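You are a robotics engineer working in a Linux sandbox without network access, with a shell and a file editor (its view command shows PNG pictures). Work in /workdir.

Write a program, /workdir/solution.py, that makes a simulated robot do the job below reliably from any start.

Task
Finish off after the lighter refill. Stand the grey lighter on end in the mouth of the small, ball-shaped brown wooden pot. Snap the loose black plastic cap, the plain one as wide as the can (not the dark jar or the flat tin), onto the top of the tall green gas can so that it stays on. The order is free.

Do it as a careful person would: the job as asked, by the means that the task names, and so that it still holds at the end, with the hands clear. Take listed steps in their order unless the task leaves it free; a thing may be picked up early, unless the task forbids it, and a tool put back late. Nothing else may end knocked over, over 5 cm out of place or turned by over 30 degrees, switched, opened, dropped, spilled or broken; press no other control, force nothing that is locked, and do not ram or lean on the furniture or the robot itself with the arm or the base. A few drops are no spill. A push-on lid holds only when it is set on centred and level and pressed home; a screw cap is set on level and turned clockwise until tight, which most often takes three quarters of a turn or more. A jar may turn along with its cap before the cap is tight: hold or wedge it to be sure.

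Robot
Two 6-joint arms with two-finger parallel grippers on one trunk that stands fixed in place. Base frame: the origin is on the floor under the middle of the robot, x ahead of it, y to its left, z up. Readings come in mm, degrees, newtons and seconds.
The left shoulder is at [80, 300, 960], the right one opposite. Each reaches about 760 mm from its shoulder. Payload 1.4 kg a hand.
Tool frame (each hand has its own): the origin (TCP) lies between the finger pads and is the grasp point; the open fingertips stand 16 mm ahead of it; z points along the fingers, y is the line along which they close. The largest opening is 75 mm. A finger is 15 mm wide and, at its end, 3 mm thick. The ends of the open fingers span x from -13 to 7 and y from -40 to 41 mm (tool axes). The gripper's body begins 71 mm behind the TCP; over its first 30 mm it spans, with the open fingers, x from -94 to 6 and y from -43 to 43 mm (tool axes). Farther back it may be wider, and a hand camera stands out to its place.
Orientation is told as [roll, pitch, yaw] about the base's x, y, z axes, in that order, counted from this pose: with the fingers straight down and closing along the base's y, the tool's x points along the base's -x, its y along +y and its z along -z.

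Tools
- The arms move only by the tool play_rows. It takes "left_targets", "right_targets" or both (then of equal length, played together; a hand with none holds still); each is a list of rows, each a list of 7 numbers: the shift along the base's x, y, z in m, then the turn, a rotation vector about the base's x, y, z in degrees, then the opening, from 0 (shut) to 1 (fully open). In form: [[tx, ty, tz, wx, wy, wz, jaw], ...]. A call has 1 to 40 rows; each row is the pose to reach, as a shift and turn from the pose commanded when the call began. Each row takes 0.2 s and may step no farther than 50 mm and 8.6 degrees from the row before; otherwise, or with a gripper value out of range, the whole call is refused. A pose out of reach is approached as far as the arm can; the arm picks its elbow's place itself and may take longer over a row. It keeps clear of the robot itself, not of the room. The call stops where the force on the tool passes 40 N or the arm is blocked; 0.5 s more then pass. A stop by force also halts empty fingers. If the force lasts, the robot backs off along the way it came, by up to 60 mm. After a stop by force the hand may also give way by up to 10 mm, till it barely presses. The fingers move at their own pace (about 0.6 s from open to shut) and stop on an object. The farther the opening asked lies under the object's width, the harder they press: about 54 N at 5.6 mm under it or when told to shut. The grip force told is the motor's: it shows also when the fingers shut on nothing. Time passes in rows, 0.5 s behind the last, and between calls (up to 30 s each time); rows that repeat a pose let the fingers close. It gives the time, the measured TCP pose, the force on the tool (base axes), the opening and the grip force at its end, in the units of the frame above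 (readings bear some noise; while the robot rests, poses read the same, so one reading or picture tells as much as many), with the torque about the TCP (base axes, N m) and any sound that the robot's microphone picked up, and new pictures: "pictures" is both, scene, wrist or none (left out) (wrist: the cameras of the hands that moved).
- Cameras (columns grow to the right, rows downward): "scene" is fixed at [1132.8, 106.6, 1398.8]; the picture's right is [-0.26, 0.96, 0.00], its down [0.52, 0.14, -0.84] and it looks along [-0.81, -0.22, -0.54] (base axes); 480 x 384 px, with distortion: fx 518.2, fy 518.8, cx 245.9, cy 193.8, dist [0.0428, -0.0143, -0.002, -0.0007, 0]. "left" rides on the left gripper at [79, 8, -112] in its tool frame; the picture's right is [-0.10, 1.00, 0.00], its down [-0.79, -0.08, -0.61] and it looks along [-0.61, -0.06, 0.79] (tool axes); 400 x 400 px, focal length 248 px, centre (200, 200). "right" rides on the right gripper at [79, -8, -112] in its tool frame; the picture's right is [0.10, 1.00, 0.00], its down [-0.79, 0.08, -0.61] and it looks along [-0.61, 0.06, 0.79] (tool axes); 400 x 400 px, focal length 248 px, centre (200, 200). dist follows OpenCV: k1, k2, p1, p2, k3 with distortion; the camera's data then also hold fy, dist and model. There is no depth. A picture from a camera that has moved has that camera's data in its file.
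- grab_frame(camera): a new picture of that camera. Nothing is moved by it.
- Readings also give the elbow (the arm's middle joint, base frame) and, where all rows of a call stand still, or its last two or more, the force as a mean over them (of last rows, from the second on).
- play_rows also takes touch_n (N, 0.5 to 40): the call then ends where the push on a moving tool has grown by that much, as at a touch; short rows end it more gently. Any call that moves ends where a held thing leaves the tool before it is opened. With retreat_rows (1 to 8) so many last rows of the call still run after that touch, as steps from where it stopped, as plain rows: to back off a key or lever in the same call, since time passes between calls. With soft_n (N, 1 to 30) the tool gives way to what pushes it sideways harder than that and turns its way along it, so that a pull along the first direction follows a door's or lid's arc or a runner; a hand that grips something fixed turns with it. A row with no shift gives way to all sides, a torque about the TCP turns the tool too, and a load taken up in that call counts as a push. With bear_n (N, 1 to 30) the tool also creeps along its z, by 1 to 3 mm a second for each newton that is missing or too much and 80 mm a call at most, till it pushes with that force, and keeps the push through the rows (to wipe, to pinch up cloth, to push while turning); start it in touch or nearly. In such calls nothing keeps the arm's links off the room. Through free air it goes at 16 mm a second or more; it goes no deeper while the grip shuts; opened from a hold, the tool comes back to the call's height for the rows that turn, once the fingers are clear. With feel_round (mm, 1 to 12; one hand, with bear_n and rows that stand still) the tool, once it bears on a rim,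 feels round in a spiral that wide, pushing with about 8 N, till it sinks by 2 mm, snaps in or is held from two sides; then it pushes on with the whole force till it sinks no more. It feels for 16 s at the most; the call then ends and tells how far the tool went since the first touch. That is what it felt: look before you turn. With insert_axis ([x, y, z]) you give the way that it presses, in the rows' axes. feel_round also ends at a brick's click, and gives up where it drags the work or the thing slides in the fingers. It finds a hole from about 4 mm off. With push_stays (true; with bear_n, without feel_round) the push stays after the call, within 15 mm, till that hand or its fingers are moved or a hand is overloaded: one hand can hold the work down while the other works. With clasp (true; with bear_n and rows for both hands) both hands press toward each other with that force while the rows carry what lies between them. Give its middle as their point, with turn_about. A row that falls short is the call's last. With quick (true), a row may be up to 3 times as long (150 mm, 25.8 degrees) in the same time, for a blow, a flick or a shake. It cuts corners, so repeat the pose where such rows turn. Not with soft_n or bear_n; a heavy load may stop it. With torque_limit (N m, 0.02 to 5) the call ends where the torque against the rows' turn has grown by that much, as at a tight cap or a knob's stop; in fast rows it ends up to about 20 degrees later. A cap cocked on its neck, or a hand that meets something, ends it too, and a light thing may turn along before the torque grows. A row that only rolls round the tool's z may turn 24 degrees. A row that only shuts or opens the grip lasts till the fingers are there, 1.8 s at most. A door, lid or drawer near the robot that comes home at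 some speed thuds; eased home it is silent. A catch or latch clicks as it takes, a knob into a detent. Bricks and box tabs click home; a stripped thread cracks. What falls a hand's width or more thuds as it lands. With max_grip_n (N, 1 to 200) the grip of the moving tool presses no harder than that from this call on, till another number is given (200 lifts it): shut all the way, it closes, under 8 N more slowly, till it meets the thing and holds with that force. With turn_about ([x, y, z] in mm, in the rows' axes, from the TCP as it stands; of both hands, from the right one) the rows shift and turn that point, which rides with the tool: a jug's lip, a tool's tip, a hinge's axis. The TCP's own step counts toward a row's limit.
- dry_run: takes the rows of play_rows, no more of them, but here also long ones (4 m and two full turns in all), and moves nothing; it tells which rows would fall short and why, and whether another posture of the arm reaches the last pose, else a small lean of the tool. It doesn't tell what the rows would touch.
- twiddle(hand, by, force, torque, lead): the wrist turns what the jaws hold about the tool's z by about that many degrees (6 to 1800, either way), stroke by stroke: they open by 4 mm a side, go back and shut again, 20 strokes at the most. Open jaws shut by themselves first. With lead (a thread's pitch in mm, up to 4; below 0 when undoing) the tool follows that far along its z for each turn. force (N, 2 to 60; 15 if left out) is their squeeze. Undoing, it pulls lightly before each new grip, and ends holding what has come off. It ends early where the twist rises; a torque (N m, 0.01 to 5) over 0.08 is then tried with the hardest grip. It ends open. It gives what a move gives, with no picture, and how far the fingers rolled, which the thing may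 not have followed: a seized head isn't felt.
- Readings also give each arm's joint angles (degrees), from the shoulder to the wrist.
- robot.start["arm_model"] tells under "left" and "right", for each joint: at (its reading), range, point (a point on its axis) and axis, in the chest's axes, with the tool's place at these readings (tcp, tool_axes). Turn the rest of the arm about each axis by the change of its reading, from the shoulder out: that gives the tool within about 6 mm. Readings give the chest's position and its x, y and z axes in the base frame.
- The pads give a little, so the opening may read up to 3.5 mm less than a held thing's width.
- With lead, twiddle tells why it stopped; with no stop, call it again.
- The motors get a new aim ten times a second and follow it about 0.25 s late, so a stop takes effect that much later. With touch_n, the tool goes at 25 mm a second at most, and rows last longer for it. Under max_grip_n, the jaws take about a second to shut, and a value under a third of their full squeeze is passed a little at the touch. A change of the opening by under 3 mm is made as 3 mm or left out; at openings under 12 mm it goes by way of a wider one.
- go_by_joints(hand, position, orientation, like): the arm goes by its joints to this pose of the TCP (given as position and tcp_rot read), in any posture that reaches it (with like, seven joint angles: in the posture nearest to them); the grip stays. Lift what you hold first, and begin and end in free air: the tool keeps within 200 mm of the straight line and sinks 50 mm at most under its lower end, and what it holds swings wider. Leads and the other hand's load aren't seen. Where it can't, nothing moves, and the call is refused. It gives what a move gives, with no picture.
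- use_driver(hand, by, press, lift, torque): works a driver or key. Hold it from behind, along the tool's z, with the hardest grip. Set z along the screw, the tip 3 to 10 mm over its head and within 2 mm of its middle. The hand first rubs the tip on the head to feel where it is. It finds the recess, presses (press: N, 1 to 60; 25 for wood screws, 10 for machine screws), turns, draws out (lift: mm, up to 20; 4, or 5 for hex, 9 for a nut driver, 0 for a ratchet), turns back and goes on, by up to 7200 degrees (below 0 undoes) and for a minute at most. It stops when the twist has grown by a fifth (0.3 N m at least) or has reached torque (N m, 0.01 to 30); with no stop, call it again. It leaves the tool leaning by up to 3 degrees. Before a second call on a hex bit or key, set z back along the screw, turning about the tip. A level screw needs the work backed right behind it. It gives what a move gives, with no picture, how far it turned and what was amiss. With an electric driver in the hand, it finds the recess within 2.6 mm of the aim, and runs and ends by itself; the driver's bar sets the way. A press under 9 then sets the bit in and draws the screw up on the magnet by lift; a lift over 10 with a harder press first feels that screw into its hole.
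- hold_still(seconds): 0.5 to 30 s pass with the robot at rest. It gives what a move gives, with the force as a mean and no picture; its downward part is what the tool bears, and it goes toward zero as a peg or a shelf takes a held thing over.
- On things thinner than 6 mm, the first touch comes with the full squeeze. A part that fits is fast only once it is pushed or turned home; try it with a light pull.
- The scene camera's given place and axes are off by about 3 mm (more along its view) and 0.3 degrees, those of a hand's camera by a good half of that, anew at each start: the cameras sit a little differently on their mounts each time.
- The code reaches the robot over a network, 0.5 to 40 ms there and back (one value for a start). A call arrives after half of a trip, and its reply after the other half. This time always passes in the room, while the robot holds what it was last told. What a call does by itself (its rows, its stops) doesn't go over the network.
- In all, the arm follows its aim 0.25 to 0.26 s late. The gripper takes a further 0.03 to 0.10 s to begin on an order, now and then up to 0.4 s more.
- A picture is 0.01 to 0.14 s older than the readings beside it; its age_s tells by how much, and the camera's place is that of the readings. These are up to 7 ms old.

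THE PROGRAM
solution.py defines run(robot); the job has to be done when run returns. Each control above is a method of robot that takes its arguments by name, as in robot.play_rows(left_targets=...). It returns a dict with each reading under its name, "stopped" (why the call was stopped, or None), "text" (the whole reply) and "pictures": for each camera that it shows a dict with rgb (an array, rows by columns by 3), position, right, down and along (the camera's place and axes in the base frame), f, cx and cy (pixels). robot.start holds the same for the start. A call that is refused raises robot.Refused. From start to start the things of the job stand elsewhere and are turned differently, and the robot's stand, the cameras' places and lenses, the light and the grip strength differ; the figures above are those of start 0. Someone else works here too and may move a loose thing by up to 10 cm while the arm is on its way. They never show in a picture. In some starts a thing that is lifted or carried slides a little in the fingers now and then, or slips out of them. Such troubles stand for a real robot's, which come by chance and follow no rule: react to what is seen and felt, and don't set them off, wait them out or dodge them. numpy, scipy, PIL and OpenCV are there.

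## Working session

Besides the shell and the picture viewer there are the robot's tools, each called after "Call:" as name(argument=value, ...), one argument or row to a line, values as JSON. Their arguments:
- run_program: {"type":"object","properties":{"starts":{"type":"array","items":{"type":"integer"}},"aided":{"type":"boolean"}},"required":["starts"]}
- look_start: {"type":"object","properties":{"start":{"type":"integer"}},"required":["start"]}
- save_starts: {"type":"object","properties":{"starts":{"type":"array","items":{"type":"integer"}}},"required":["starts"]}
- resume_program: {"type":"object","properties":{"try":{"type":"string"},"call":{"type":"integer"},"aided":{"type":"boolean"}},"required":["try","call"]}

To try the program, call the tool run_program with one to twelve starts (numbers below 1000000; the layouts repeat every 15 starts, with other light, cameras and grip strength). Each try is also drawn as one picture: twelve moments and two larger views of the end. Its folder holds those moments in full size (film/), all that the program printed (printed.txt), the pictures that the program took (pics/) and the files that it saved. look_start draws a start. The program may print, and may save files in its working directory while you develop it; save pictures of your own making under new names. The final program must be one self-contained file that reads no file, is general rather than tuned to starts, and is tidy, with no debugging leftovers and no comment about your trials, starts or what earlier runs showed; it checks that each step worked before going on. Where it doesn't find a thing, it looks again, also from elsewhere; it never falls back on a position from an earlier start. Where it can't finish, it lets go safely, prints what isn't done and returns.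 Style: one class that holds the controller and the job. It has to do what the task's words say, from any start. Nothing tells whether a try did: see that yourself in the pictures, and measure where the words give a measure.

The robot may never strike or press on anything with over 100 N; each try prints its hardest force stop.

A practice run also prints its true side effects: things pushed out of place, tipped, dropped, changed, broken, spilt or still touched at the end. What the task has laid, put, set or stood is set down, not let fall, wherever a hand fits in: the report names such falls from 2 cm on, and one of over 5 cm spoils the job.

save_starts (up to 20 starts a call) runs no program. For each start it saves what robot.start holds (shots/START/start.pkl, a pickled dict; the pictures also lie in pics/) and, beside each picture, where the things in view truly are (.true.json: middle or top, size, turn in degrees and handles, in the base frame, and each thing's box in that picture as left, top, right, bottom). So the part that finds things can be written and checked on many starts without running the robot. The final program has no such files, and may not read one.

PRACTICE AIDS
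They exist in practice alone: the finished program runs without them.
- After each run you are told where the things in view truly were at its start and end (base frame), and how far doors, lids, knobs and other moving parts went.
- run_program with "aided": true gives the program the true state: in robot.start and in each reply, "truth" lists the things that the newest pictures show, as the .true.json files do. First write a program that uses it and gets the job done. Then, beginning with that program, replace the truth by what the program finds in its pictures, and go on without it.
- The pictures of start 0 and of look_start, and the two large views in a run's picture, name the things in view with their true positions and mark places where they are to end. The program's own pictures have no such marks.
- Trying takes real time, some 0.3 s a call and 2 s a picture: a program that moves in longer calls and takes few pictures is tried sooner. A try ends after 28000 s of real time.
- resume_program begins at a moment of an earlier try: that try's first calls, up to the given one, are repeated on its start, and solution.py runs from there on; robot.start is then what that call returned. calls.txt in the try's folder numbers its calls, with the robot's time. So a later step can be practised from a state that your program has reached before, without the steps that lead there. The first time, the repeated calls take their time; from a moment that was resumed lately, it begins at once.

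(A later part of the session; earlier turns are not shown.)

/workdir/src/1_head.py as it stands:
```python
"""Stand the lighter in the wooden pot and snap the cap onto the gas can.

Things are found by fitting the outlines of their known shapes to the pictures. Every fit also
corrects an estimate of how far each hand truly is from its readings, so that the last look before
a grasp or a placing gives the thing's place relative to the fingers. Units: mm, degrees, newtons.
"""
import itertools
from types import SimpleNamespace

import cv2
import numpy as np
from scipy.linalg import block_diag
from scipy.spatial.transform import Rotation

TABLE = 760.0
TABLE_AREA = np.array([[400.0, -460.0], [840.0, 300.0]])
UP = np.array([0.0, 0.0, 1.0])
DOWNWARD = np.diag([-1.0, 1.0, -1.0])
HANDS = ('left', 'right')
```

```bash
cd /workdir; cat src/4_job.py; cat dev/wrap.py; cat mk.sh
```

```text
THINGS = ('can', 'cap', 'pot', 'lighter', 'torch')
SLOTS = {'left': slice(0, 12), 'right': slice(12, 24), 'scene': slice(24, 30),
         **{name: slice(30 + 3 * i, 33 + 3 * i) for i, name in enumerate(THINGS)}}
JOINT_ERROR, TCP_ERROR = spread(1.5, 4.5, 5.5, 5.5, 3.0, 2.5), 9.0
LOCAL_ERROR = spread(0.7, 0.7, 0.7, 3.0, 3.0, 3.0)
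UNKNOWN_PLACE = spread(15.0, 60.0, 60.0)
TRACK_MERIT = {'can': 0.45, 'cap': 0.55, 'pot': 0.5, 'lighter': 0.5, 'torch': 0.55}
SEARCH_MERIT = {'can': 0.55, 'cap': 0.8, 'pot': 0.62, 'lighter': 0.55, 'torch': 0.65}
BULK = {'can': (27, CAP_SEAT + CAP_HEIGHT), 'cap': (27, CAP_HEIGHT), 'pot': (28, POT_HEIGHT), 'lighter': (13, LIGHTER_LENGTH),
        'torch': (12, 116)}
GRIP_FORCE = {'cap': 8, 'lighter': 20}
GRIP_WIDTH = {'cap': (38, 58), 'lighter': (18, 28)}
OPENING = {'cap': 75, 'lighter': 38}
STANDING_WAYS = [(54, 0, pitch, lean) for lean in (0, 5, -5) for pitch in (-22, -24, -20)]
CARRYING_WAYS = list(itertools.product([41], (0, 180), (52, 48, 42, 30, 15, 0), (0, 5, -5, 9, -9)))
SURVEY = [np.array([x, y, TABLE]) for x in (520.0, 660.0) for y in (-300.0, -130.0, 40.0, 200.0)]


class Job:
    """The controller and the job. A RuntimeError means that a step has to be tried again."""

    def __init__(self, robot):
        self.robot, self.reading = robot, robot.start
        self.arms = {hand: make_arm(robot.start, hand) for hand in HANDS}
        self.state = np.zeros(30 + 3 * len(THINGS))
        self.covariance = np.eye(len(self.state))
        self.covariance[SLOTS['scene'], SLOTS['scene']] = spread(0.25, 0.25, 0.25, 3.5, 3.5, 3.5)
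        for hand, arm in self.arms.items():
            levers = forward(arm, arm.home)[1][3:] / TCP_ERROR
            joint_error = np.linalg.inv(np.linalg.inv(JOINT_ERROR) + levers.T @ levers)
            self.covariance[SLOTS[hand], SLOTS[hand]] = block_diag(joint_error, LOCAL_ERROR)
            arm.lag, arm.jaw, arm.sighted = np.zeros(6), 1.0, False
            arm.load = arm.grip = arm.seat = arm.origin = None
            arm.mount, arm.mount_match = (np.eye(3), np.zeros(3)), 0.5
        self.places, self.hints, self.view = {}, {}, None
        self.random = np.random.default_rng(0)
        self.capped = self.snapped = self.stood = False
        self.spots = []
        self.presses = 0

    # Where the hands are

    def joints(self, hand):
        return np.array(self.reading[hand + '_joint angles'])[JOINTS]

    def opening(self, hand):
        return self.reading[hand + '_grip_width']

    def read_pose(self, hand):
        axes = Rotation.from_euler('xyz', self.reading[hand + '_tcp_rot'], degrees=True).as_matrix() @ DOWNWARD
        return axes, np.array(self.reading[hand + '_position'], float)

    def error_map(self, hand, joints):
        """From a hand's slot of the state (joint offsets, then a local rest) to its twist off the readings."""
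        return np.c_[forward(self.arms[hand], joints)[1], np.eye(6)]

    def tool(self, hand):
        """The best estimate of the true tool pose."""
        return nudge(self.read_pose(hand), self.error_map(hand, self.joints(hand)) @ self.state[SLOTS[hand]])

    def offset(self, hand, joints):
        """The twist from the arm model's tool pose at some joint readings to the true one."""
        misfit = twist_between(forward(self.arms[hand], self.joints(hand))[0], self.read_pose(hand))
        return misfit + self.error_map(hand, joints) @ self.state[SLOTS[hand]]

    def solve(self, hand, pose, joints=None, margin=1.5):
        """The joint readings that give a true tool pose, or None if it is out of reach."""
        arm = self.arms[hand]
        if joints is None:
            joints = inverse(arm, pose, np.r_[self.bearing(hand, pose[1]), arm.home[1:]])[0]
        joints, miss = inverse(arm, nudge(pose, -self.offset(hand, joints)), joints, margin)
        return joints if miss < 1.5 else None

    def bearing(self, hand, point):
        return heading(point - self.arms[hand].points[0])

    # Moving

    def drive(self, hand, path, **options):
        """Play a path of joint angles, each led by the play that friction takes up."""
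        arm, start = self.arms[hand], self.joints(hand)
        origin, lag, before = forward(arm, start + arm.lag)[0], arm.lag, start
        poses = [origin]
        for joints in path:
            lag, before = np.clip(lag + 12 * (joints - before), -PLAY, PLAY), joints
            poses += between(poses[-1], forward(arm, joints + lag)[0], 48, 8.4)
        twists = np.array([twist_between(origin, pose) for pose in poses[1:]])
        rows = np.c_[twists[:, 3:] / 1000, twists[:, :3], np.full(len(twists), arm.jaw)]
        self.reading = self.robot.play_rows(**{hand + '_targets': rows.tolist()}, **options)
        self.snapped |= 'snap' in str(self.reading.get('heard'))
        short = before + lag - self.joints(hand)
        arm.lag = short if abs(short).max() > 3 else np.clip(short, -PLAY, PLAY)

        kept = np.exp(-np.linalg.norm(self.joints(hand) - start) / 60)
        local = slice(SLOTS[hand].start + 6, SLOTS[hand].stop)
        self.state[local] *= kept
        self.covariance[local] *= kept
        self.covariance[:, local] *= kept
        self.covariance[local, local] += (1.02 - kept ** 2) * LOCAL_ERROR

        stopped = self.reading['stopped']
        if stopped:
            arm.lag = np.zeros(6)
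            self.reading = self.robot.hold_still(seconds=1.5)
        if arm.load and self.opening(hand) < GRIP_WIDTH[arm.load][0] - 6:
            name, arm.load = arm.load, None
            self.hints[name] = self.tool(hand)[1]
            raise RuntimeError(f'the {name} slipped out of the fingers')
        if stopped:
            raise RuntimeError(f'the {hand} arm was stopped: {stopped}')

    def follow(self, hand, path):
        for first in range(0, len(path), 30):
            self.drive(hand, path[first:first + 30])

    def move(self, hand, goal, mm=22):
        """Go straight to a pose, or as nearly straight as the arm can."""
        path = [self.joints(hand)]
        for pose in between(self.tool(hand), goal, mm, 5):
            joints = self.solve(hand, pose, path[-1])
            path += [] if joints is None else [joints]
        if joints is None:
            raise RuntimeError(f'the {hand} arm cannot reach')
        self.follow(hand, sweep(path))

    def aside(self, hand, joints, shift):
        """Joint readings for the tool shifted from where these have it; it may tilt to get there."""
        arm = self.arms[hand]
        return inverse(arm, nudge(forward(arm, joints)[0], np.r_[0, 0, 0, shift]), joints, 1.5, 0.7)[0]

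    def withdraw(self, hand, back, up):
        here = self.tool(hand)
        shifts = np.linspace(0, shifted(here, back, up)[1] - here[1], int(np.hypot(back, up) / 11) + 2)[1:]
        self.follow(hand, [self.aside(hand, self.joints(hand), shift) for shift in shifts])

    def set_jaw(self, hand, width, force=200):
        if self.arms[hand].jaw != width / 75:
            self.arms[hand].jaw = width / 75
            self.drive(hand, [self.joints(hand)] * 3, max_grip_n=force)

    def room(self, hand, joints, opening, ignore=()):
        """The least clearance of the arm and its load from the table, the other hand and the known things."""
        arm, balls = self.arms[hand], hand_balls(hand, opening)
        if arm.load:
            radius, length = BULK[arm.load]
            balls = np.r_[balls, [(*on_axis(arm.grip, z), radius) for z in np.linspace(radius, length - radius, 5)]]
        pose, _, points = forward(arm, joints)
        pose = nudge(pose, self.offset(hand, joints))
        balls[:, :3] = balls[:, :3] @ pose[0].T + pose[1]
        heights = balls[:, 2] - balls[:, 3] - TABLE
        least = heights[balls[:, 3] == CAMERA_RADIUS].min() + 4 if 'table' in ignore else heights.min() + 4
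        balls = np.r_[balls, np.c_[np.linspace(*points[2:4], 8), np.full(8, 42)]]
        if 'other hand' not in ignore:
            least = min(least, clearance(balls, on_axis(self.read_pose(other(hand)), -90), 95, 2000))
        for name, place in self.places.items():
            if name not in ignore:
                radius, length = BULK[name]
                upright = abs(place[0][2, 2]) > 0.7
                for z in (length / 2,) if upright else np.linspace(10, length - 10, 3):
                    middle = on_axis(place, z)
                    top = middle[2] + (length / 2 if upright else min(radius, place[1][2] - TABLE))
                    least = min(least, clearance(balls, middle, radius, top))
        return least

    def feasible(self, hand, poses, opening, ignore=(), margin=4):
        """The least clearance over some poses, or minus infinity if one is out of easy reach."""
        least = np.inf
        for pose in poses:
            joints = self.solve(hand, pose, margin=margin)
            if joints is None:
                return -np.inf
            least = min(least, self.room(hand, joints, opening, (*ignore, 'table', 'other hand')))
        return least

    def travel(self, hand, goal, height=TABLE + 120):
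        """Rise to a height or as much above it as the known things need, swing across and come down at a pose."""
        ends, opening = [self.joints(hand), self.solve(hand, goal)], self.opening(hand)
        if ends[1] is None:
            raise RuntimeError(f'the {hand} arm cannot reach')
        enough = min(25, *(self.room(hand, joints, opening) - 2 for joints in ends))
        points, best = (self.tool(hand)[1], goal[1]), (-np.inf, None)
        for inward, level in itertools.product((0, 70, 140), np.arange(height, max(TABLE + 320, height + 1), 45)):
            vias = [self.aside(hand, joints, max(level - point[2], 0) * UP - inward * along(self.bearing(hand, point)))
                    for joints, point in zip(ends, points)]
            path = sweep([ends[0], *vias, ends[1]])
            best = max(best, (min(self.room(hand, joints, opening) for joints in path), path), key=lambda way: way[0])
            if best[0] >= enough:
                break
        if best[0] < min(enough, 5):
            raise RuntimeError(f'the {hand} arm finds no free way')
        self.follow(hand, best[1])

    def settle(self, hand, aim, check, point, tolerances):
        """Bring a point of the tool to where aim() has it, within tolerances ahead, sideways and in height.

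        The big joints stick and slip by a millimetre or two, so the wrist alone makes the last steps.
        """
        for attempt in range(9):
            check()
            goal, here = aim(), self.tool(hand)
            scale = turn([0, 0, 90 - heading(goal[0][:, 1])]) / np.array(tolerances)[:, None]
            miss = scale @ (goal[0] @ point + goal[1] - here[0] @ point - here[1])
            askew = np.linalg.norm(turn_between(here[0], goal[0])) > 4
            if np.linalg.norm(miss) < 1 + 0.08 * attempt and not askew:
                return
            wrist = forward(self.arms[hand], self.joints(hand))[1][:, 3:5]
            effect = scale @ (wrist[3:] + np.radians(np.cross(wrist[:3].T, here[0] @ point)).T)
            step = np.linalg.lstsq(effect, miss, rcond=None)[0]
            if askew or abs(step).max() > 2 or np.linalg.norm(miss - effect @ step) > 0.8 + 0.08 * attempt:
                self.move(hand, goal, mm=8)
            else:
                step = np.sign(step) * np.maximum(abs(step) - 0.1, 0)
                self.drive(hand, [self.joints(hand) + np.r_[0, 0, 0, step, 0]])
        raise RuntimeError(f'the {hand} hand does not settle')

    # Looking

    def look(self, camera):
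        picture = self.robot.grab_frame(camera=camera)['pictures'][camera]
        if camera == 'scene':
            view = make_view(picture)
            view.told = view.camera
            return view
        arm, view = self.arms[camera], make_view(picture, camera, self.opening(camera))
        told = compose(invert(self.read_pose(camera)), view.camera)
        if self.opening(camera) > 73 and arm.mount_match < 0.9:
            fit = measure_mount(picture, told, self.opening(camera))
            if fit.match > arm.mount_match:
                arm.mount, arm.mount_match = invert(fit.pose), fit.match
        view.in_tool = compose(arm.mount, told)
        if arm.load:
            self.check_grip(view)
        return view

    def check_grip(self, view):
        """Measure how the load sits in the fingers, then keep it out of the search for other things."""
        arm = self.arms[view.hand]
        view.camera = view.in_tool
        if arm.load == 'cap':
            squeeze = min((self.opening(view.hand) + 1.5) / 54, 1)
            view.shapes['cap'] = [contour(rings(*CAP_PROFILE) * [1.4 - 0.4 * squeeze, squeeze, 1], 'dark inside', bleed=0.45)]
        steady = SimpleNamespace(pose=arm.seat, covariance=spread(0.3, 0.3, 0.3, 0.4, 0.4, 0.4))
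        loose = SimpleNamespace(pose=arm.seat, covariance=spread(2, 5, 2, 5, 1, 5))
        fit = locate(view, arm.load, [arm.seat], 4, lambda pose: steady)
        slid = locate(view, arm.load, self.scatter(loose, 8, 2), 12, lambda pose: loose)
        if slid.merit > max(0.5, fit.merit + 0.15):
            fit, arm.seat = slid, slid.pose
        if fit.merit > 0.45:
            arm.grip = fit.pose
        pixels = project(view, view.shapes[arm.load][0].points @ arm.grip[0].T + arm.grip[1])[0]
        cover = cv2.fillConvexPoly(np.zeros_like(view.free), cv2.convexHull(pixels.astype(np.int32)), 1)
        view.free, view.maps = view.free * (1 - cv2.dilate(cover, np.ones((7, 7)))), {}

    def scatter(self, prior, count, scale=1):
        draws = self.random.multivariate_normal(np.zeros(6), prior.covariance, count)
        return [prior.pose] + [nudge(prior.pose, scale * twist) for twist in draws]

    def aim_camera(self, view):
        if view.hand:
            view.camera = compose(self.tool(view.hand), view.in_tool)
        else:
            view.camera = nudge(view.told, self.state[SLOTS['scene']])

    def expectation(self, view, name, pose, anew=False):
        """How far off a thing at the pose may appear, given all that is uncertain about it and the camera."""
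        link, covariance = np.zeros((6, len(self.state))), self.covariance.copy()
        link[2:5, SLOTS[name]] = np.eye(3)
        if anew:
            covariance[SLOTS[name]] = covariance[:, SLOTS[name]] = 0
            covariance[SLOTS[name], SLOTS[name]] = UNKNOWN_PLACE
        pivot = self.tool(view.hand)[1] if view.hand else view.camera[1]
        lever = -np.eye(6)
        lever[3:, :3] = np.radians(np.cross(pose[1] - pivot, np.eye(3))).T
        own = self.error_map(view.hand, self.joints(view.hand)) if view.hand else np.eye(6)
        link[:, SLOTS[view.hand or 'scene']] = lever @ own
        tilt = 1.2 if name == 'lighter' or pose[1][2] > TABLE + 100 else 0.4
        noise = spread(tilt, tilt, 1, 0.5, 0.5, 0.5)
        sight = pose[1] - view.camera[1]
        noise[3:, 3:] += np.outer(sight, sight) * (3e-5 * np.linalg.norm(sight) + 0.003) ** 2
        return SimpleNamespace(pose=pose, link=link, state=covariance, covariance=link @ covariance @ link.T + noise)
< truncated lines 282-503 >
...for height, tolerances in ((CAP_SEAT + 20, (2.5, 2, 5)), (CAP_SEAT + 9, (1.5, 1.2, 3))):
            self.move(hand, over(height), mm=6)
            self.settle(hand, lambda: over(height), lambda: self.watch(hand, 'can'), self.arms[hand].grip[1], tolerances)
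        self.release(hand, 75, 55, 25)
        self.capped = True
        self.check_cap(hand)

    def check_cap(self, camera):
        """See that the cap sits on the can, level and centred."""
        self.watch(camera, 'can')
        self.assume('cap', standing(self.places['can'][1], CAP_SEAT), 1.0)
        self.capped = self.track(self.view, 'cap')
        self.forget('cap')
        if not self.capped:
            self.snapped = False
            raise RuntimeError('the cap is not on the can')

    def press_cap(self):
        """One short push with the shut fingertips; the joints are bent for it just as the force will bend them back."""
        can, plans = self.places['can'][1], []
        top = CAP_SEAT + CAP_HEIGHT + 1
        for hand in HANDS:
            yaw = self.bearing(hand, can)
            plans += [(pitch, hand, yaw) for pitch in range(16, 62, 3) if self.feasible(
                hand, [pinch(can + (top + z) * UP, yaw, pitch) for z in (0, 25)], 0, ('can', 'cap'), 3) > 0][:1]
        if not plans:
            raise RuntimeError('the can is out of reach')
        pitch, hand, yaw = min(plans)
        axes, tip = attitude(yaw, pitch), np.array([5.0, 0.0, 16.0])

        def over(height):
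            return axes, self.places['can'][1] + (CAP_SEAT + CAP_HEIGHT + height) * UP - axes @ tip

        def check():
            self.watch(hand, 'can')

        self.prepare(hand, can)
        self.travel(hand, shifted(over(25), 30), TABLE + 240)
        self.check_cap(hand)
        self.set_jaw(hand, 0)
        self.move(hand, over(18), mm=12)
        while not self.snapped and self.presses < 5:
            check()
            self.move(hand, over(5), mm=6)
            self.settle(hand, lambda: over(5), check, tip, (2.5, 2, 2.5))
            joints, here = self.joints(hand), self.tool(hand)
            jacobian = forward(self.arms[hand], joints)[1]
            sink = np.degrees(jacobian[5] + np.radians(np.cross(jacobian[:3].T, here[0] @ tip))[:, 2]) / 1000
            force = 14 + 4 * self.presses
            rise = self.solve(hand, shifted(here, up=12), joints)
            shares = (0.25, 0.5, 0.75, 1, 1, 0.65, 0.3) if self.presses else (0.33, 0.67, 1, 1, 0.67, 0.33)
            self.presses += 1
            self.drive(hand, [joints - np.degrees(sink * force * share / STIFFNESS) for share in shares] + [joints, rise])
        self.move(hand, shifted(over(25), 30))
        self.set_jaw(hand, 75)
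        self.check_cap(hand)
        self.park(hand)
        if not self.snapped:
            raise RuntimeError('the cap does not snap')

    def advance_cap(self):
        if self.holder('cap'):
            self.seat_cap(self.holder('cap'))
        elif self.capped:
            self.press_cap()
        else:
            self.fetch_cap()
        return self.snapped

    # The lighter

    def lighter_grasp(self, pose, distance, flip, pitch, lean):
        return pinch(on_axis(pose, distance) - 4.3 * UP, heading(pose[0][:, 2]) + flip, pitch, lean)

    def lighter_ways(self, hand, place, ways, margin=2.5):
        """Those ways to take the lighter that are free and in reach, the best first."""
        rated = []
        for way in ways:
            grasp = self.lighter_grasp(place, *way)
            room = self.feasible(hand, [grasp, shifted(grasp, up=50)], OPENING['lighter'], ('lighter',), margin)
            if room > 3:
                rated.append((min(room, 12) - 0.5 * abs(way[3]) + 0.02 * abs(way[2]), way))
        return [way for _, way in sorted(rated, reverse=True)]

    def plan_lighter(self):
        """A hand and a way to take the lighter for standing it up, or else for laying it down better."""
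        for way in self.lighter_ways('right', self.places['lighter'], STANDING_WAYS):
            return 'right', way
        self.seek_spots()
        place = self.places['lighter']
        for hand in HANDS[::-1]:
            for way in self.lighter_ways(hand, place, CARRYING_WAYS):
                if self.choose_spot(hand, compose(invert(self.lighter_grasp(place, *way)), place), 4):
                    return hand, way
        raise RuntimeError('the lighter is out of reach')

    def fetch_lighter(self):
        self.find('lighter')
        hand, way = self.plan_lighter()
        self.prepare(hand, self.places['lighter'][1])
        self.take(hand, 'lighter', lambda: self.lighter_grasp(self.places['lighter'], *way),
                  [(25 * (way[2] > 20), 65), (0, 25), (0, 4)], (4, 2, 1))

    def seek_spots(self):
        """Find bare places where the lighter can lie across the right arm's reach and be taken for standing it up."""
        self.overlook('right', np.array([520.0, -270.0, TABLE]), ['pot'])
        self.aim_camera(self.view)
        xs, ys = np.arange(400.0, 620, 2), np.arange(-480.0, -40, 2)
        bare, options = bare_table(self.view, xs, ys), []
        for i, j, swing in itertools.product(range(10, 80, 5), range(20, len(ys) - 20, 10), (86, 93, 79, -86, -93)):
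            middle = np.array([xs[i], ys[j], TABLE])
            yaw = self.bearing('right', middle) + swing
            ends = np.round([i, j] + np.outer([-17, 0, 17], along(yaw)[:2])).astype(int)
            border = bare[tuple(ends.T)].min()
            if border > 20:
                cost = 0.4 * xs[i] + 0.03 * abs(ys[j] + 260) - min(border, 42) + 0.5 * abs(abs(swing) - 86) + 5 * (swing < 0)
                options.append((cost, lying(middle - 40 * along(yaw), yaw, LIGHTER_HALF)))
        options.sort(key=lambda option: option[0])
        good = (spot for _, spot in options if self.feasible('right', [
            shifted(self.lighter_grasp(spot, *STANDING_WAYS[0]), up=up) for up in (0, 50)], 45, ('lighter',), 3) > 15)
        self.spots = list(itertools.islice(good, 40))

    def choose_spot(self, hand, grip, margin):
        """The best bare place at which this grip can lay the lighter down, or None."""
        for spot in self.spots:
            poses = [shifted(compose(spot, invert(grip)), up=up) for up in (0, 35)]
            if self.feasible(hand, poses, 45, ('lighter',), margin) > 8:
                return spot
        return None

    def lay_lighter(self, hand):
        grip = self.arms[hand].grip
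        spot = self.choose_spot(hand, grip, 4) or self.choose_spot(hand, grip, 2)
        if not spot:
            raise RuntimeError('there is no room to turn the lighter')
        self.set_down(hand, spot)
        self.watch(hand, 'lighter')

    def stand_lighter(self, hand):
        self.find('pot')
        arm, pot = self.arms[hand], self.places['pot'][1]
        plans = []
        for swing in (0, 15, -15, 30, -30, 45, -45):
            yaw = self.bearing(hand, pot) + swing
            poses = [shifted(self.holding_at(hand, pot + z * UP, yaw), back) for z, back in ((POT_FLOOR + 2, 0), (65, 0), (65, 50))]
            plans.append((min(self.feasible(hand, poses, 40, ('pot',), 3), 18) - 0.05 * abs(swing), yaw))
        room, yaw = max(plans)
        if room < 0:
            raise RuntimeError('the pot is out of reach')

        def over(height, back=0.0):
            return shifted(self.holding_at(hand, self.places['pot'][1] + height * UP, yaw), back)

        goal = over(POT_HEIGHT + 12, 55)
        self.travel(hand, goal, goal[1][2] - 40)
        self.watch(hand, 'pot')
        for height in (POT_HEIGHT + 9, POT_FLOOR + 17):
            self.move(hand, over(height), mm=10)
            self.settle(hand, lambda: over(height), lambda: self.watch(hand, 'pot'), arm.grip[1], (2, 1.5, 5))
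        self.move(hand, over(POT_FLOOR + 1), mm=5)
        self.observe(hand)
        self.release(hand, 55, 65, 20)
        self.observe(hand)
        self.stood = True

    def advance_lighter(self):
        hand = self.holder('lighter')
        if not hand:
            self.fetch_lighter()
        elif self.arms[hand].grip[0][2, 2] < -0.2:
            self.stand_lighter(hand)
        else:
            self.lay_lighter(hand)
        return self.stood

    # The whole job

    def persist(self, advance):
        """Advance a part of the job step by step until it is done or has met too many setbacks."""
        setbacks = 0
        for _ in range(30):
            try:
                if advance():
                    return True
            except (RuntimeError, self.robot.Refused) as trouble:
                print(f'Setback: {trouble}.')
                setbacks += 1
                if setbacks > 3:
                    break
        return False

    def run(self):
        self.observe('scene', ['can', 'pot', 'cap', 'torch'])
        if self.persist(self.advance_lighter):
            self.persist(self.advance_cap)
        for hand in HANDS:
            self.park(hand)
        self.observe('scene')


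def run(robot):
    Job(robot).run()


# ---- dev wrapper
import pickle as _pk, time as _time, traceback as _tb
_NAMES = {'can': 'butane can', 'cap': 'can cap', 'pot': 'small wooden pot', 'lighter': 'pocket lighter', 'torch': 'pocket torch'}
_LOG = []
def _log(*a):
    _LOG.append(' '.join(str(x) for x in a))
def _r(v, n=1):
    return np.round(np.array(v, float), n).tolist()


class _Rob:
    def __init__(s, robot):
        s.r, s.start, s.Refused, s.calls, s.truth, s.t = robot, robot.start, robot.Refused, [], {}, 0
        s.note(robot.start)
    def note(s, o):
        for t in o.get('truth') or []:
            s.truth[t['name']] = t
        s.t = o.get('t', s.t)
    def __getattr__(s, name):
        def call(**k):
            o = getattr(s.r, name)(**k)
            s.calls.append((name, k, o)); s.note(o)
            if name != 'grab_frame':
                h = 'left' if 'left_targets' in k else 'right'
                rows = k.get(h + '_targets') or []
                _log(f'#{len(s.calls)} t={s.t} {name} {h} n={len(rows)}', {a: b for a, b in k.items() if 'targets' not in a} or '', o[h + '_position'], o[h + '_tcp_rot'], 'w', o[h + '_grip_width'], 'F', o[h + '_force'], o['stopped'] or '', o.get('heard') or '')
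            return o
        return call


class Dev(Job):
    def __init__(s, robot):
        s.shots = []; s.moves = []
        super().__init__(robot)
    def look(s, camera):
        s._ov = []
        s.shots.append([len(s.robot.calls) + 1, camera, None, s._ov])
        v = super().look(camera)
        s.shots[-1][2] = v.rgb
        return v
    def draw(s, view, name, fit, ok):
        if hasattr(fit, 'pose'):
            s._ov.append((name, ok, fit.merit, [project(view, p)[0] for _, p, _ in outline(view, view.shapes[name], fit.pose)]))
    def tr(s, name):
        t = s.robot.truth.get(_NAMES[name])
        return t
    def say(s, how, view, name, ok):
        fit = _LAST[0]
        msg = f'   [{len(s.robot.calls)} {view.hand or "scene"}] {how} {name} {"ok" if ok else "NO"} merit {fit.merit:.2f}'
        if hasattr(fit, 'pose'):
            msg += f' m {fit.match:.2f} sh {fit.shown:.2f} sur {fit.surprise:.1f} tw {_r(fit.twist[3:])}'
        if name in s.places:
            p = s.places[name]
            c = on_axis(p, BULK[name][1] / 2)
            msg += f' at {_r(c)}'
            if name == 'lighter': msg += f' hd {heading(p[0][:, 2]):.1f}'
            t = s.tr(name)
            if t and 'centre' in t:
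                msg += f' err {_r((c - t["centre"])[:2])} true {t["centre"]} tilt {t.get("tilt")}'
                if name == 'lighter': msg += f' {t["yaw"] + 90}'
        if how == 'search' or name == s.focus or s.focus is None and (ok or fit.shown > 0.15) and name != 'torch': _log(msg)
    def track(s, view, name):
        ok = super().track(view, name); s.say('track', view, name, ok); s._ov.append((name, ok) + _LAST[1]); return ok
    def search(s, view, name, *a, **k):
        ok = super().search(view, name, *a, **k); s.say('search', view, name, ok); s._ov.append((name, ok) + _LAST[1]); return ok
    def drive(s, hand, path, **k):
        j0 = s.joints(hand)
        try:
            return super().drive(hand, path, **k)
        finally:
            arm = s.arms[hand]
            _LOG[-1] += f' | miss {_r(twist_between(forward(arm, path[-1])[0], forward(arm, s.joints(hand))[0])[3:])}'
            s.moves.append((hand, j0, path[-1], s.joints(hand), len(path), k))
    focus = None
    def watch(s, hand, name, *a, **k):
        s.focus = name
        try:
            return super().watch(hand, name, *a, **k)
        finally:
            s.focus = None
    def check_grip(s, view):
        arm = s.arms[view.hand]; name = arm.load; seat = arm.seat
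        try:
            return super().check_grip(view)
        finally:
            fit = _LAST[0]; s._ov.append((name, fit.merit > .45) + _LAST[1])
            _log(f'   [{len(s.robot.calls)}] grip {name} merit {fit.merit:.2f}', f'steady {_PREV[0].merit:.2f}', f'tw {_r(fit.twist)}' if hasattr(fit, 'pose') else '', 'SLID' if arm.seat is not seat else '', 'foot', _r(arm.grip[1]), 'pitch', _r(np.degrees(np.arctan2(-arm.grip[0][0, 2], -arm.grip[0][2, 2]))), s.trs(name, compose(s.tool(view.hand), arm.grip)))
    def trs(s, name, p):
        t = s.tr(name)
        return f'err {_r(on_axis(p, BULK[name][1] / 2) - t["centre"])} true {t["centre"]} tilt {t["tilt"]}' if t else ''


def _trace(name):
    def f(s, *a, **k):
        _log('==', name, [x for x in a if isinstance(x, str)])
        return getattr(Job, name)(s, *a, **k)
    setattr(Dev, name, f)
for _n in 'find take release fetch_cap seat_cap press_cap fetch_lighter seek_spots set_down check_cap lay_lighter stand_lighter settle overlook recover review'.split():
    if hasattr(Job, _n): _trace(_n)

_LAST = [None, None]; _PREV = [None]
_locate = locate
def locate(view, name, *a, **k):
    _PREV[0] = _LAST[0]
    fit = _LAST[0] = _locate(view, name, *a, **k)
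    _LAST[1] = (fit.merit, [project(view, p)[0] for _, p, _ in outline(view, view.shapes[name], fit.pose)] if hasattr(fit, 'pose') else [])
    return fit

_print = print
def print(*a):
    _log('!!', *a); _print(*a)


def run(robot):
    rob = _Rob(robot); job = Dev(rob); t0 = _time.process_time()
    try:
        job.run()
    except Exception:
        print(_tb.format_exc())
    finally:
        _print('t', rob.t, 'calls', len(rob.calls), 'pics', len(job.shots), 'cpu', round(_time.process_time() - t0))
        open('log.txt', 'w').write('\n'.join(_LOG) + '\n')
        _pk.dump(dict(start=robot.start, calls=rob.calls, moves=job.moves), open('calls.pkl', 'wb'))
        _pk.dump(job.shots, open('shots.pkl', 'wb'))
#!/bin/sh
cd /workdir
if [ "$1" = final ]; then cat src/*.py > solution.py; else cat src/*.py dev/wrap.py > solution.py; fi
python3 -m py_compile solution.py && (python3 -m pyflakes solution.py 2>/dev/null | grep -v redefinition; true)
```

```bash
cd /workdir; sed -n 280,506p src/4_job.py
```

```text
        noise[3:, 3:] += np.outer(sight, sight) * (3e-5 * np.linalg.norm(sight) + 0.003) ** 2
        return SimpleNamespace(pose=pose, link=link, state=covariance, covariance=link @ covariance @ link.T + noise)

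    def learn(self, name, fit):
        """Condition the hands' errors and the things' places on a fit."""
        prior = fit.prior
        gain = prior.state @ prior.link.T @ np.linalg.inv(prior.covariance)
        self.covariance = prior.state - gain @ (prior.covariance - fit.covariance) @ gain.T
        self.covariance = (self.covariance + self.covariance.T) / 2
        change = gain @ fit.twist
        self.state[:30] += change[:30]
        for hand, arm in self.arms.items():
            arm.limits = np.clip(arm.range, *(EASY_RANGE - self.state[SLOTS[hand]][:6]))
        self.places[name] = prior.pose
        for thing, pose in self.places.items():
            self.places[thing] = nudge(pose, np.r_[0, 0, change[SLOTS[thing]], 0])

    def match(self, view, name):
        """The best fit of a thing around its known place."""
        self.aim_camera(view)
        prior = self.expectation(view, name, self.places[name])
        doubt = np.sqrt(prior.covariance.diagonal()[3:].max())
        return locate(view, name, self.scatter(prior, 24 if doubt > 8 else 3), 2.5 * doubt + 4, lambda pose: prior)

    def track(self, view, name):
        """Confirm a thing at its known place."""
        fit = self.match(view, name)
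        if fit.merit > TRACK_MERIT[name] and fit.surprise < 5:
            self.learn(name, fit)
            return True
        return False

    def search(self, view, name, near=None, reach=130):
        """Look for a thing all over the table, or within reach of a point."""
        self.aim_camera(view)
        spots = np.stack(np.meshgrid(*(np.arange(low + 20, high, 45) for low, high in TABLE_AREA.T)), 2).reshape(-1, 2)
        if near is not None:
            spots = spots[np.hypot(*(spots - near[:2]).T) < reach + 30]
        if name == 'lighter':
            spots = spots[np.linalg.norm(np.c_[spots, np.full(len(spots), TABLE)] - view.camera[1], axis=1) < 500]
            guesses = [lying(spot, yaw, LIGHTER_HALF) for spot in spots for yaw in range(0, 360, 10)]
        else:
            guesses = [standing(spot) for spot in spots]
        if view.hand and name != 'lighter':
            guesses = [pose for guess in guesses for pose in self.scatter(SimpleNamespace(
                pose=guess, covariance=self.expectation(view, name, guess).covariance * np.outer(*[[1, 1, 0, 0, 0, 1]] * 2)), 4)]

        def expect(pose):
            rest = lying(pose[1], heading(pose[0][:, 2]), LIGHTER_HALF) if name == 'lighter' else standing(pose[1])
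            return self.expectation(view, name, rest, anew=True)

        fit = locate(view, name, guesses, 28, expect, lighter_likeness if name == 'lighter' else None)
        if fit.merit < SEARCH_MERIT[name]:
            return False
        if any(np.hypot(*(fit.pose[1] - pose[1])[:2]) < 30 for thing, pose in self.places.items() if thing != name):
            return False
        self.learn(name, fit)
        return True

    def observe(self, camera, wanted=()):
        """Take a picture, confirm the known things in it and seek the wanted ones. Returns those seen."""
        view = self.view = self.look(camera)
        if self.capped:
            view.shapes['can'] = CAPPED_CAN
        known = [name for name in THINGS if name in self.places]
        if view.hand and not self.arms[camera].sighted:
            known.sort(key=lambda name: -self.match(view, name).merit)
        seen = [name for name in known if self.track(view, name)]
        for name in THINGS:
            near = self.places[name][1] if name in self.places else None
            if name in wanted and name not in seen and self.search(view, name, near):
                seen.append(name)
        if view.hand and seen:
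            self.arms[camera].sighted = True
        return seen

    def watch(self, hand, name):
        """Look at a thing that the hand is about to work on; it has to be where it was."""
        before = self.places[name][1]
        if name not in self.observe(hand, [name]):
            self.forget(name)
            raise RuntimeError(f'the {name} is not where it was')
        if np.linalg.norm(self.places[name][1] - before) > 20:
            raise RuntimeError(f'the {name} has moved')

    def forget(self, name):
        self.hints[name] = self.places.pop(name)[1]

    def overlook(self, hand, point, wanted=()):
        """Look down on a point of the table from high up, as steeply as the arm can. Returns what is seen."""
        for pitch in range(6, 52, 3):
            axes = attitude(self.bearing(hand, point), pitch)
            lens, sight = axes @ LENS, axes @ SIGHT
            pose = axes, np.r_[point[:2], TABLE] + sight * (235 + lens[2]) / sight[2] - lens
            if self.feasible(hand, [pose], 75) > 40:
                self.park(other(hand))
                self.travel(hand, pose, TABLE + 170)
                self.set_jaw(hand, 75)
                return self.observe(hand, wanted)
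        return []

    def find(self, name):
        """Make sure that a thing's place is known, looking from one place after another."""
        if name in self.places or name != 'lighter' and name in self.observe('scene', [name]):
            return
        hint = self.hints.get(name, self.places['can'][1] - [0, 50, 0] if 'can' in self.places else SURVEY[1])
        for point in [hint] + sorted(SURVEY, key=lambda point: np.linalg.norm((point - hint)[:2])):
            hand = 'right' if point[1] < 180 else 'left'
            hand = other(hand) if self.arms[hand].load else hand
            if name in self.overlook(hand, point, {name, 'can', 'torch'} - set(self.places)):
                return
        raise RuntimeError(f'the {name} is not to be seen')

    def park(self, hand):
        point, side = self.tool(hand)[1], 1 if hand == 'left' else -1
        if point[0] > 420 or point[1] * side < 270 or point[2] < TABLE + 100:
            self.travel(hand, (attitude(0, 8), np.array([350.0, 310 * side, TABLE + 200])), TABLE + 170)

    # Grasping

    def take(self, hand, name, grasp, standoffs, tolerances):
        """Come at a thing by steps, correcting by sight, then grip it and lift it a little."""
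        arm = self.arms[hand]
        self.travel(hand, shifted(grasp(), *standoffs[0]))
        self.set_jaw(hand, OPENING[name])
        self.watch(hand, name)
        for standoff in standoffs[1:]:
            self.move(hand, shifted(grasp(), *standoff), mm=15)
            self.watch(hand, name)
        self.settle(hand, grasp, lambda: self.watch(hand, name), PAD, tolerances)
        axes, foot = self.places[name]
        axes = turn([0, 0, heading(grasp()[0][:, 1]) - 90]) if name == 'cap' else axes
        self.set_jaw(hand, 0, GRIP_FORCE[name])
        grip = compose(invert(self.tool(hand)), (axes, foot))
        if not GRIP_WIDTH[name][0] < self.opening(hand) < GRIP_WIDTH[name][1]:
            self.release(hand, OPENING[name])
            self.forget(name)
            raise RuntimeError(f'the fingers missed the {name}')
        arm.load, arm.origin = name, (axes, foot)
        arm.grip = arm.seat = grip[0], grip[1] - [0, on_axis(grip, BULK[name][1] / 2)[1], 0]
        self.forget(name)
        self.withdraw(hand, 0, 30)
        self.look(hand)

    def release(self, hand, width, back=0.0, up=50.0):
        """Open the fingers and take them away. What they held is taken to stay where it is."""
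        self.arms[hand].load = None
        self.set_jaw(hand, width)
        self.withdraw(hand, back, up)

    def set_down(self, hand, spot):
        arm, name = self.arms[hand], self.arms[hand].load

        def over(height):
            return shifted(compose(spot, invert(arm.grip)), up=height)

        self.travel(hand, over(35), TABLE + 70)
        self.observe(hand)
        self.move(hand, over(-2.5), mm=6)
        self.release(hand, min(OPENING[name] + 6, 75), 15, 55)
        self.assume(name, spot, 5)

    def assume(self, name, pose, doubt):
        self.places[name] = pose
        self.covariance[SLOTS[name]] = self.covariance[:, SLOTS[name]] = 0
        self.covariance[SLOTS[name], SLOTS[name]] = spread(doubt, doubt, doubt)

    def holder(self, name):
        return next((hand for hand in HANDS if self.arms[hand].load == name), None)

    def holding_at(self, hand, point, yaw):
        """The tool pose at the given heading that has its load upright with its foot at the point."""
        axes, foot = self.arms[hand].grip
        axis = axes[:, 2]
        pitch = np.degrees(np.arctan2(-axis[0], -axis[2]))
        lean = np.degrees(np.arcsin(axis[1]))
        tool = attitude(yaw, pitch, lean)
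        return tool, point - tool @ foot

    # The cap

    def cap_grasp(self, yaw, pitch):
        return pinch(self.places['cap'][1] + 12 * UP, yaw, pitch)

    def fetch_cap(self):
        self.find('can')
        self.find('cap')
        can, cap, plans = self.places['can'][1], self.places['cap'][1], []
        for hand in HANDS:
            reaches = [pitch for pitch in range(32, 56, 4) if self.feasible(hand, [pinch(
                can + (CAP_SEAT + z) * UP, self.bearing(hand, can), pitch) for z in (12, 45)], 75, ('can', 'cap'), 3) > 0]
            for pitch in (40, 44, 48, 52):
                if pitch in reaches:
                    for swing in (0, -15, 15, -30, 30):
                        yaw = self.bearing(hand, cap) + swing
                        grasp = self.cap_grasp(yaw, pitch)
                        room = self.feasible(hand, [grasp, shifted(grasp, 25, 60)], 75, ('cap',), 3)
                        spare = min(pitch - reaches[0], 8) + 3 * (hand == 'left')
                        plans.append((min(room, 15) + spare - 0.05 * (abs(swing) + pitch), hand, yaw, pitch))
        merit, hand, yaw, pitch = max(plans, default=(-np.inf,) * 4)
        if merit < 0:
            raise RuntimeError('the cap is out of reach')
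        self.prepare(hand, (can + cap) / 2)
        self.take(hand, 'cap', lambda: self.cap_grasp(yaw, pitch), [(35, 75), (10, 40), (0, 0)], (3, 3, 3))

    def prepare(self, hand, point):
        """Get the other arm out of the way, and have this one's error measured before it comes near a point."""
        self.park(other(hand))
        if not self.arms[hand].sighted:
            self.overlook(hand, point)

    def seat_cap(self, hand):
        self.find('can')

        def over(height, back=0.0):
            can = self.places['can'][1]
            return shifted(self.holding_at(hand, can + height * UP, self.bearing(hand, can)), back)

        goal = over(CAN_TOP + 6, 75)
        self.travel(hand, goal, goal[1][2])
        self.watch(hand, 'can')
        self.move(hand, over(CAN_TOP + 9, 10), mm=15)
        self.watch(hand, 'can')
        for height, tolerances in ((CAP_SEAT + 20, (2.5, 2, 5)), (CAP_SEAT + 9, (1.5, 1.2, 3))):
            self.move(hand, over(height), mm=6)
            self.settle(hand, lambda: over(height), lambda: self.watch(hand, 'can'), self.arms[hand].grip[1], tolerances)
        self.release(hand, 75, 55, 25)
```

```bash
cd /workdir; ls dev runs | head -120; cat dev/sm.py; cat dev/ed.py
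```

```text
dev:
a1.py
ba.py
base.py
cal1.pkl
cal1.py
cal2.py
cal2_0.5.pkl
cal2_1.pkl
cal3.py
col.py
crop.py
e1.py
e2.py
e3.py
e4.py
e5.py
e6.py
e7.py
e8.py
e9.py
ed.py
fr.py
fv.py
jl.py
kin.py
lg.pkl
lg.py
lg2.pkl
lg2.py
lg3.pkl
lg3.py
lg3b.py
lg4.py
lg5.pkl
lg5.py
lg6.py
lg7.py
lib.py
m1.py
mock.py
mont.py
ov.py
pnp.py
q1.py
q2.py
q3.py
r1.py
r2.py
rp.py
sh.py
sheet.py
sm.py
sq.py
st.py
t1.py
t2.py
t3.py
t4.py
tt.py
vis0.py
vis1.py
wrap.py

runs:
002_start1
003_start3
004_start3
005_start4
006_start4
007_start4
008_start4
009_start16
010_start0
010_start1
010_start10
010_start13
010_start14
010_start2
010_start5
010_start7
011_start0
011_start1
011_start13
011_start2
011_start3
011_start5
012_start4
013_start4
014_start4
015_start4
016_start15
016_start17
016_start18
016_start20
016_start25
016_start28
016_start29
016_start31
017_start4
018_start4
019_start0
019_start1
019_start10
019_start13
019_start2
019_start3
019_start5
019_start6
"""sm.py prefix : short summary of runs"""
import sys,glob,re
for d in sorted(glob.glob('/workdir/runs/'+sys.argv[1]+'*'),key=lambda d:int(d.split('start')[1])):
    L=open(d+'/log.txt').read().split('\n'); o=[]; n=0
    for l in L:
        m=re.match(r'#(\d+)',l)
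        if m: n=m.group(1)
        if l.startswith('!!'): o.append(f'{n}:'+l[3:90])
        elif l.startswith('== ') and l.split()[1] in('fetch_cap','seat_cap','press_cap','fetch_lighter','lay_lighter','stand_lighter'): o.append(''.join(w[0] for w in l.split()[1].split('_')).upper()+str(n))
        elif 'SLID' in l: o.append('slid'+l.split()[0][1:-1])
        elif re.search(r' (thud|snap)',l): o.append(re.search(r'(thud|snap)',l).group(1)+n)
    print(d.split('/')[-1],' '.join(o),'end',n)
V='/workdir/src/2_vision.py'; J='/workdir/src/4_job.py'; A='/workdir/src/3_arm.py'; W='/workdir/dev/wrap.py'; H='/workdir/src/1_head.py'
def sub(f,a,b,n=1):
    s=open(f).read(); assert a in s,(f,a); open(f,'w').write(s.replace(a,b) if n==0 else s.replace(a,b,n))
def method(name,new,f=J,indent='    '):
    """replace a def by new text"""
    import re
    s=open(f).read(); m=re.search(r'^%sdef %s\(.*?(?=^\n(%s(def |#|@)|\n|\S)|\Z)'%(indent,name,indent),s,re.S|re.M); assert m,name
    open(f,'w').write(s[:m.start()]+new.lstrip('\n')+s[m.end()+(0 if new.strip() else 1):])
```

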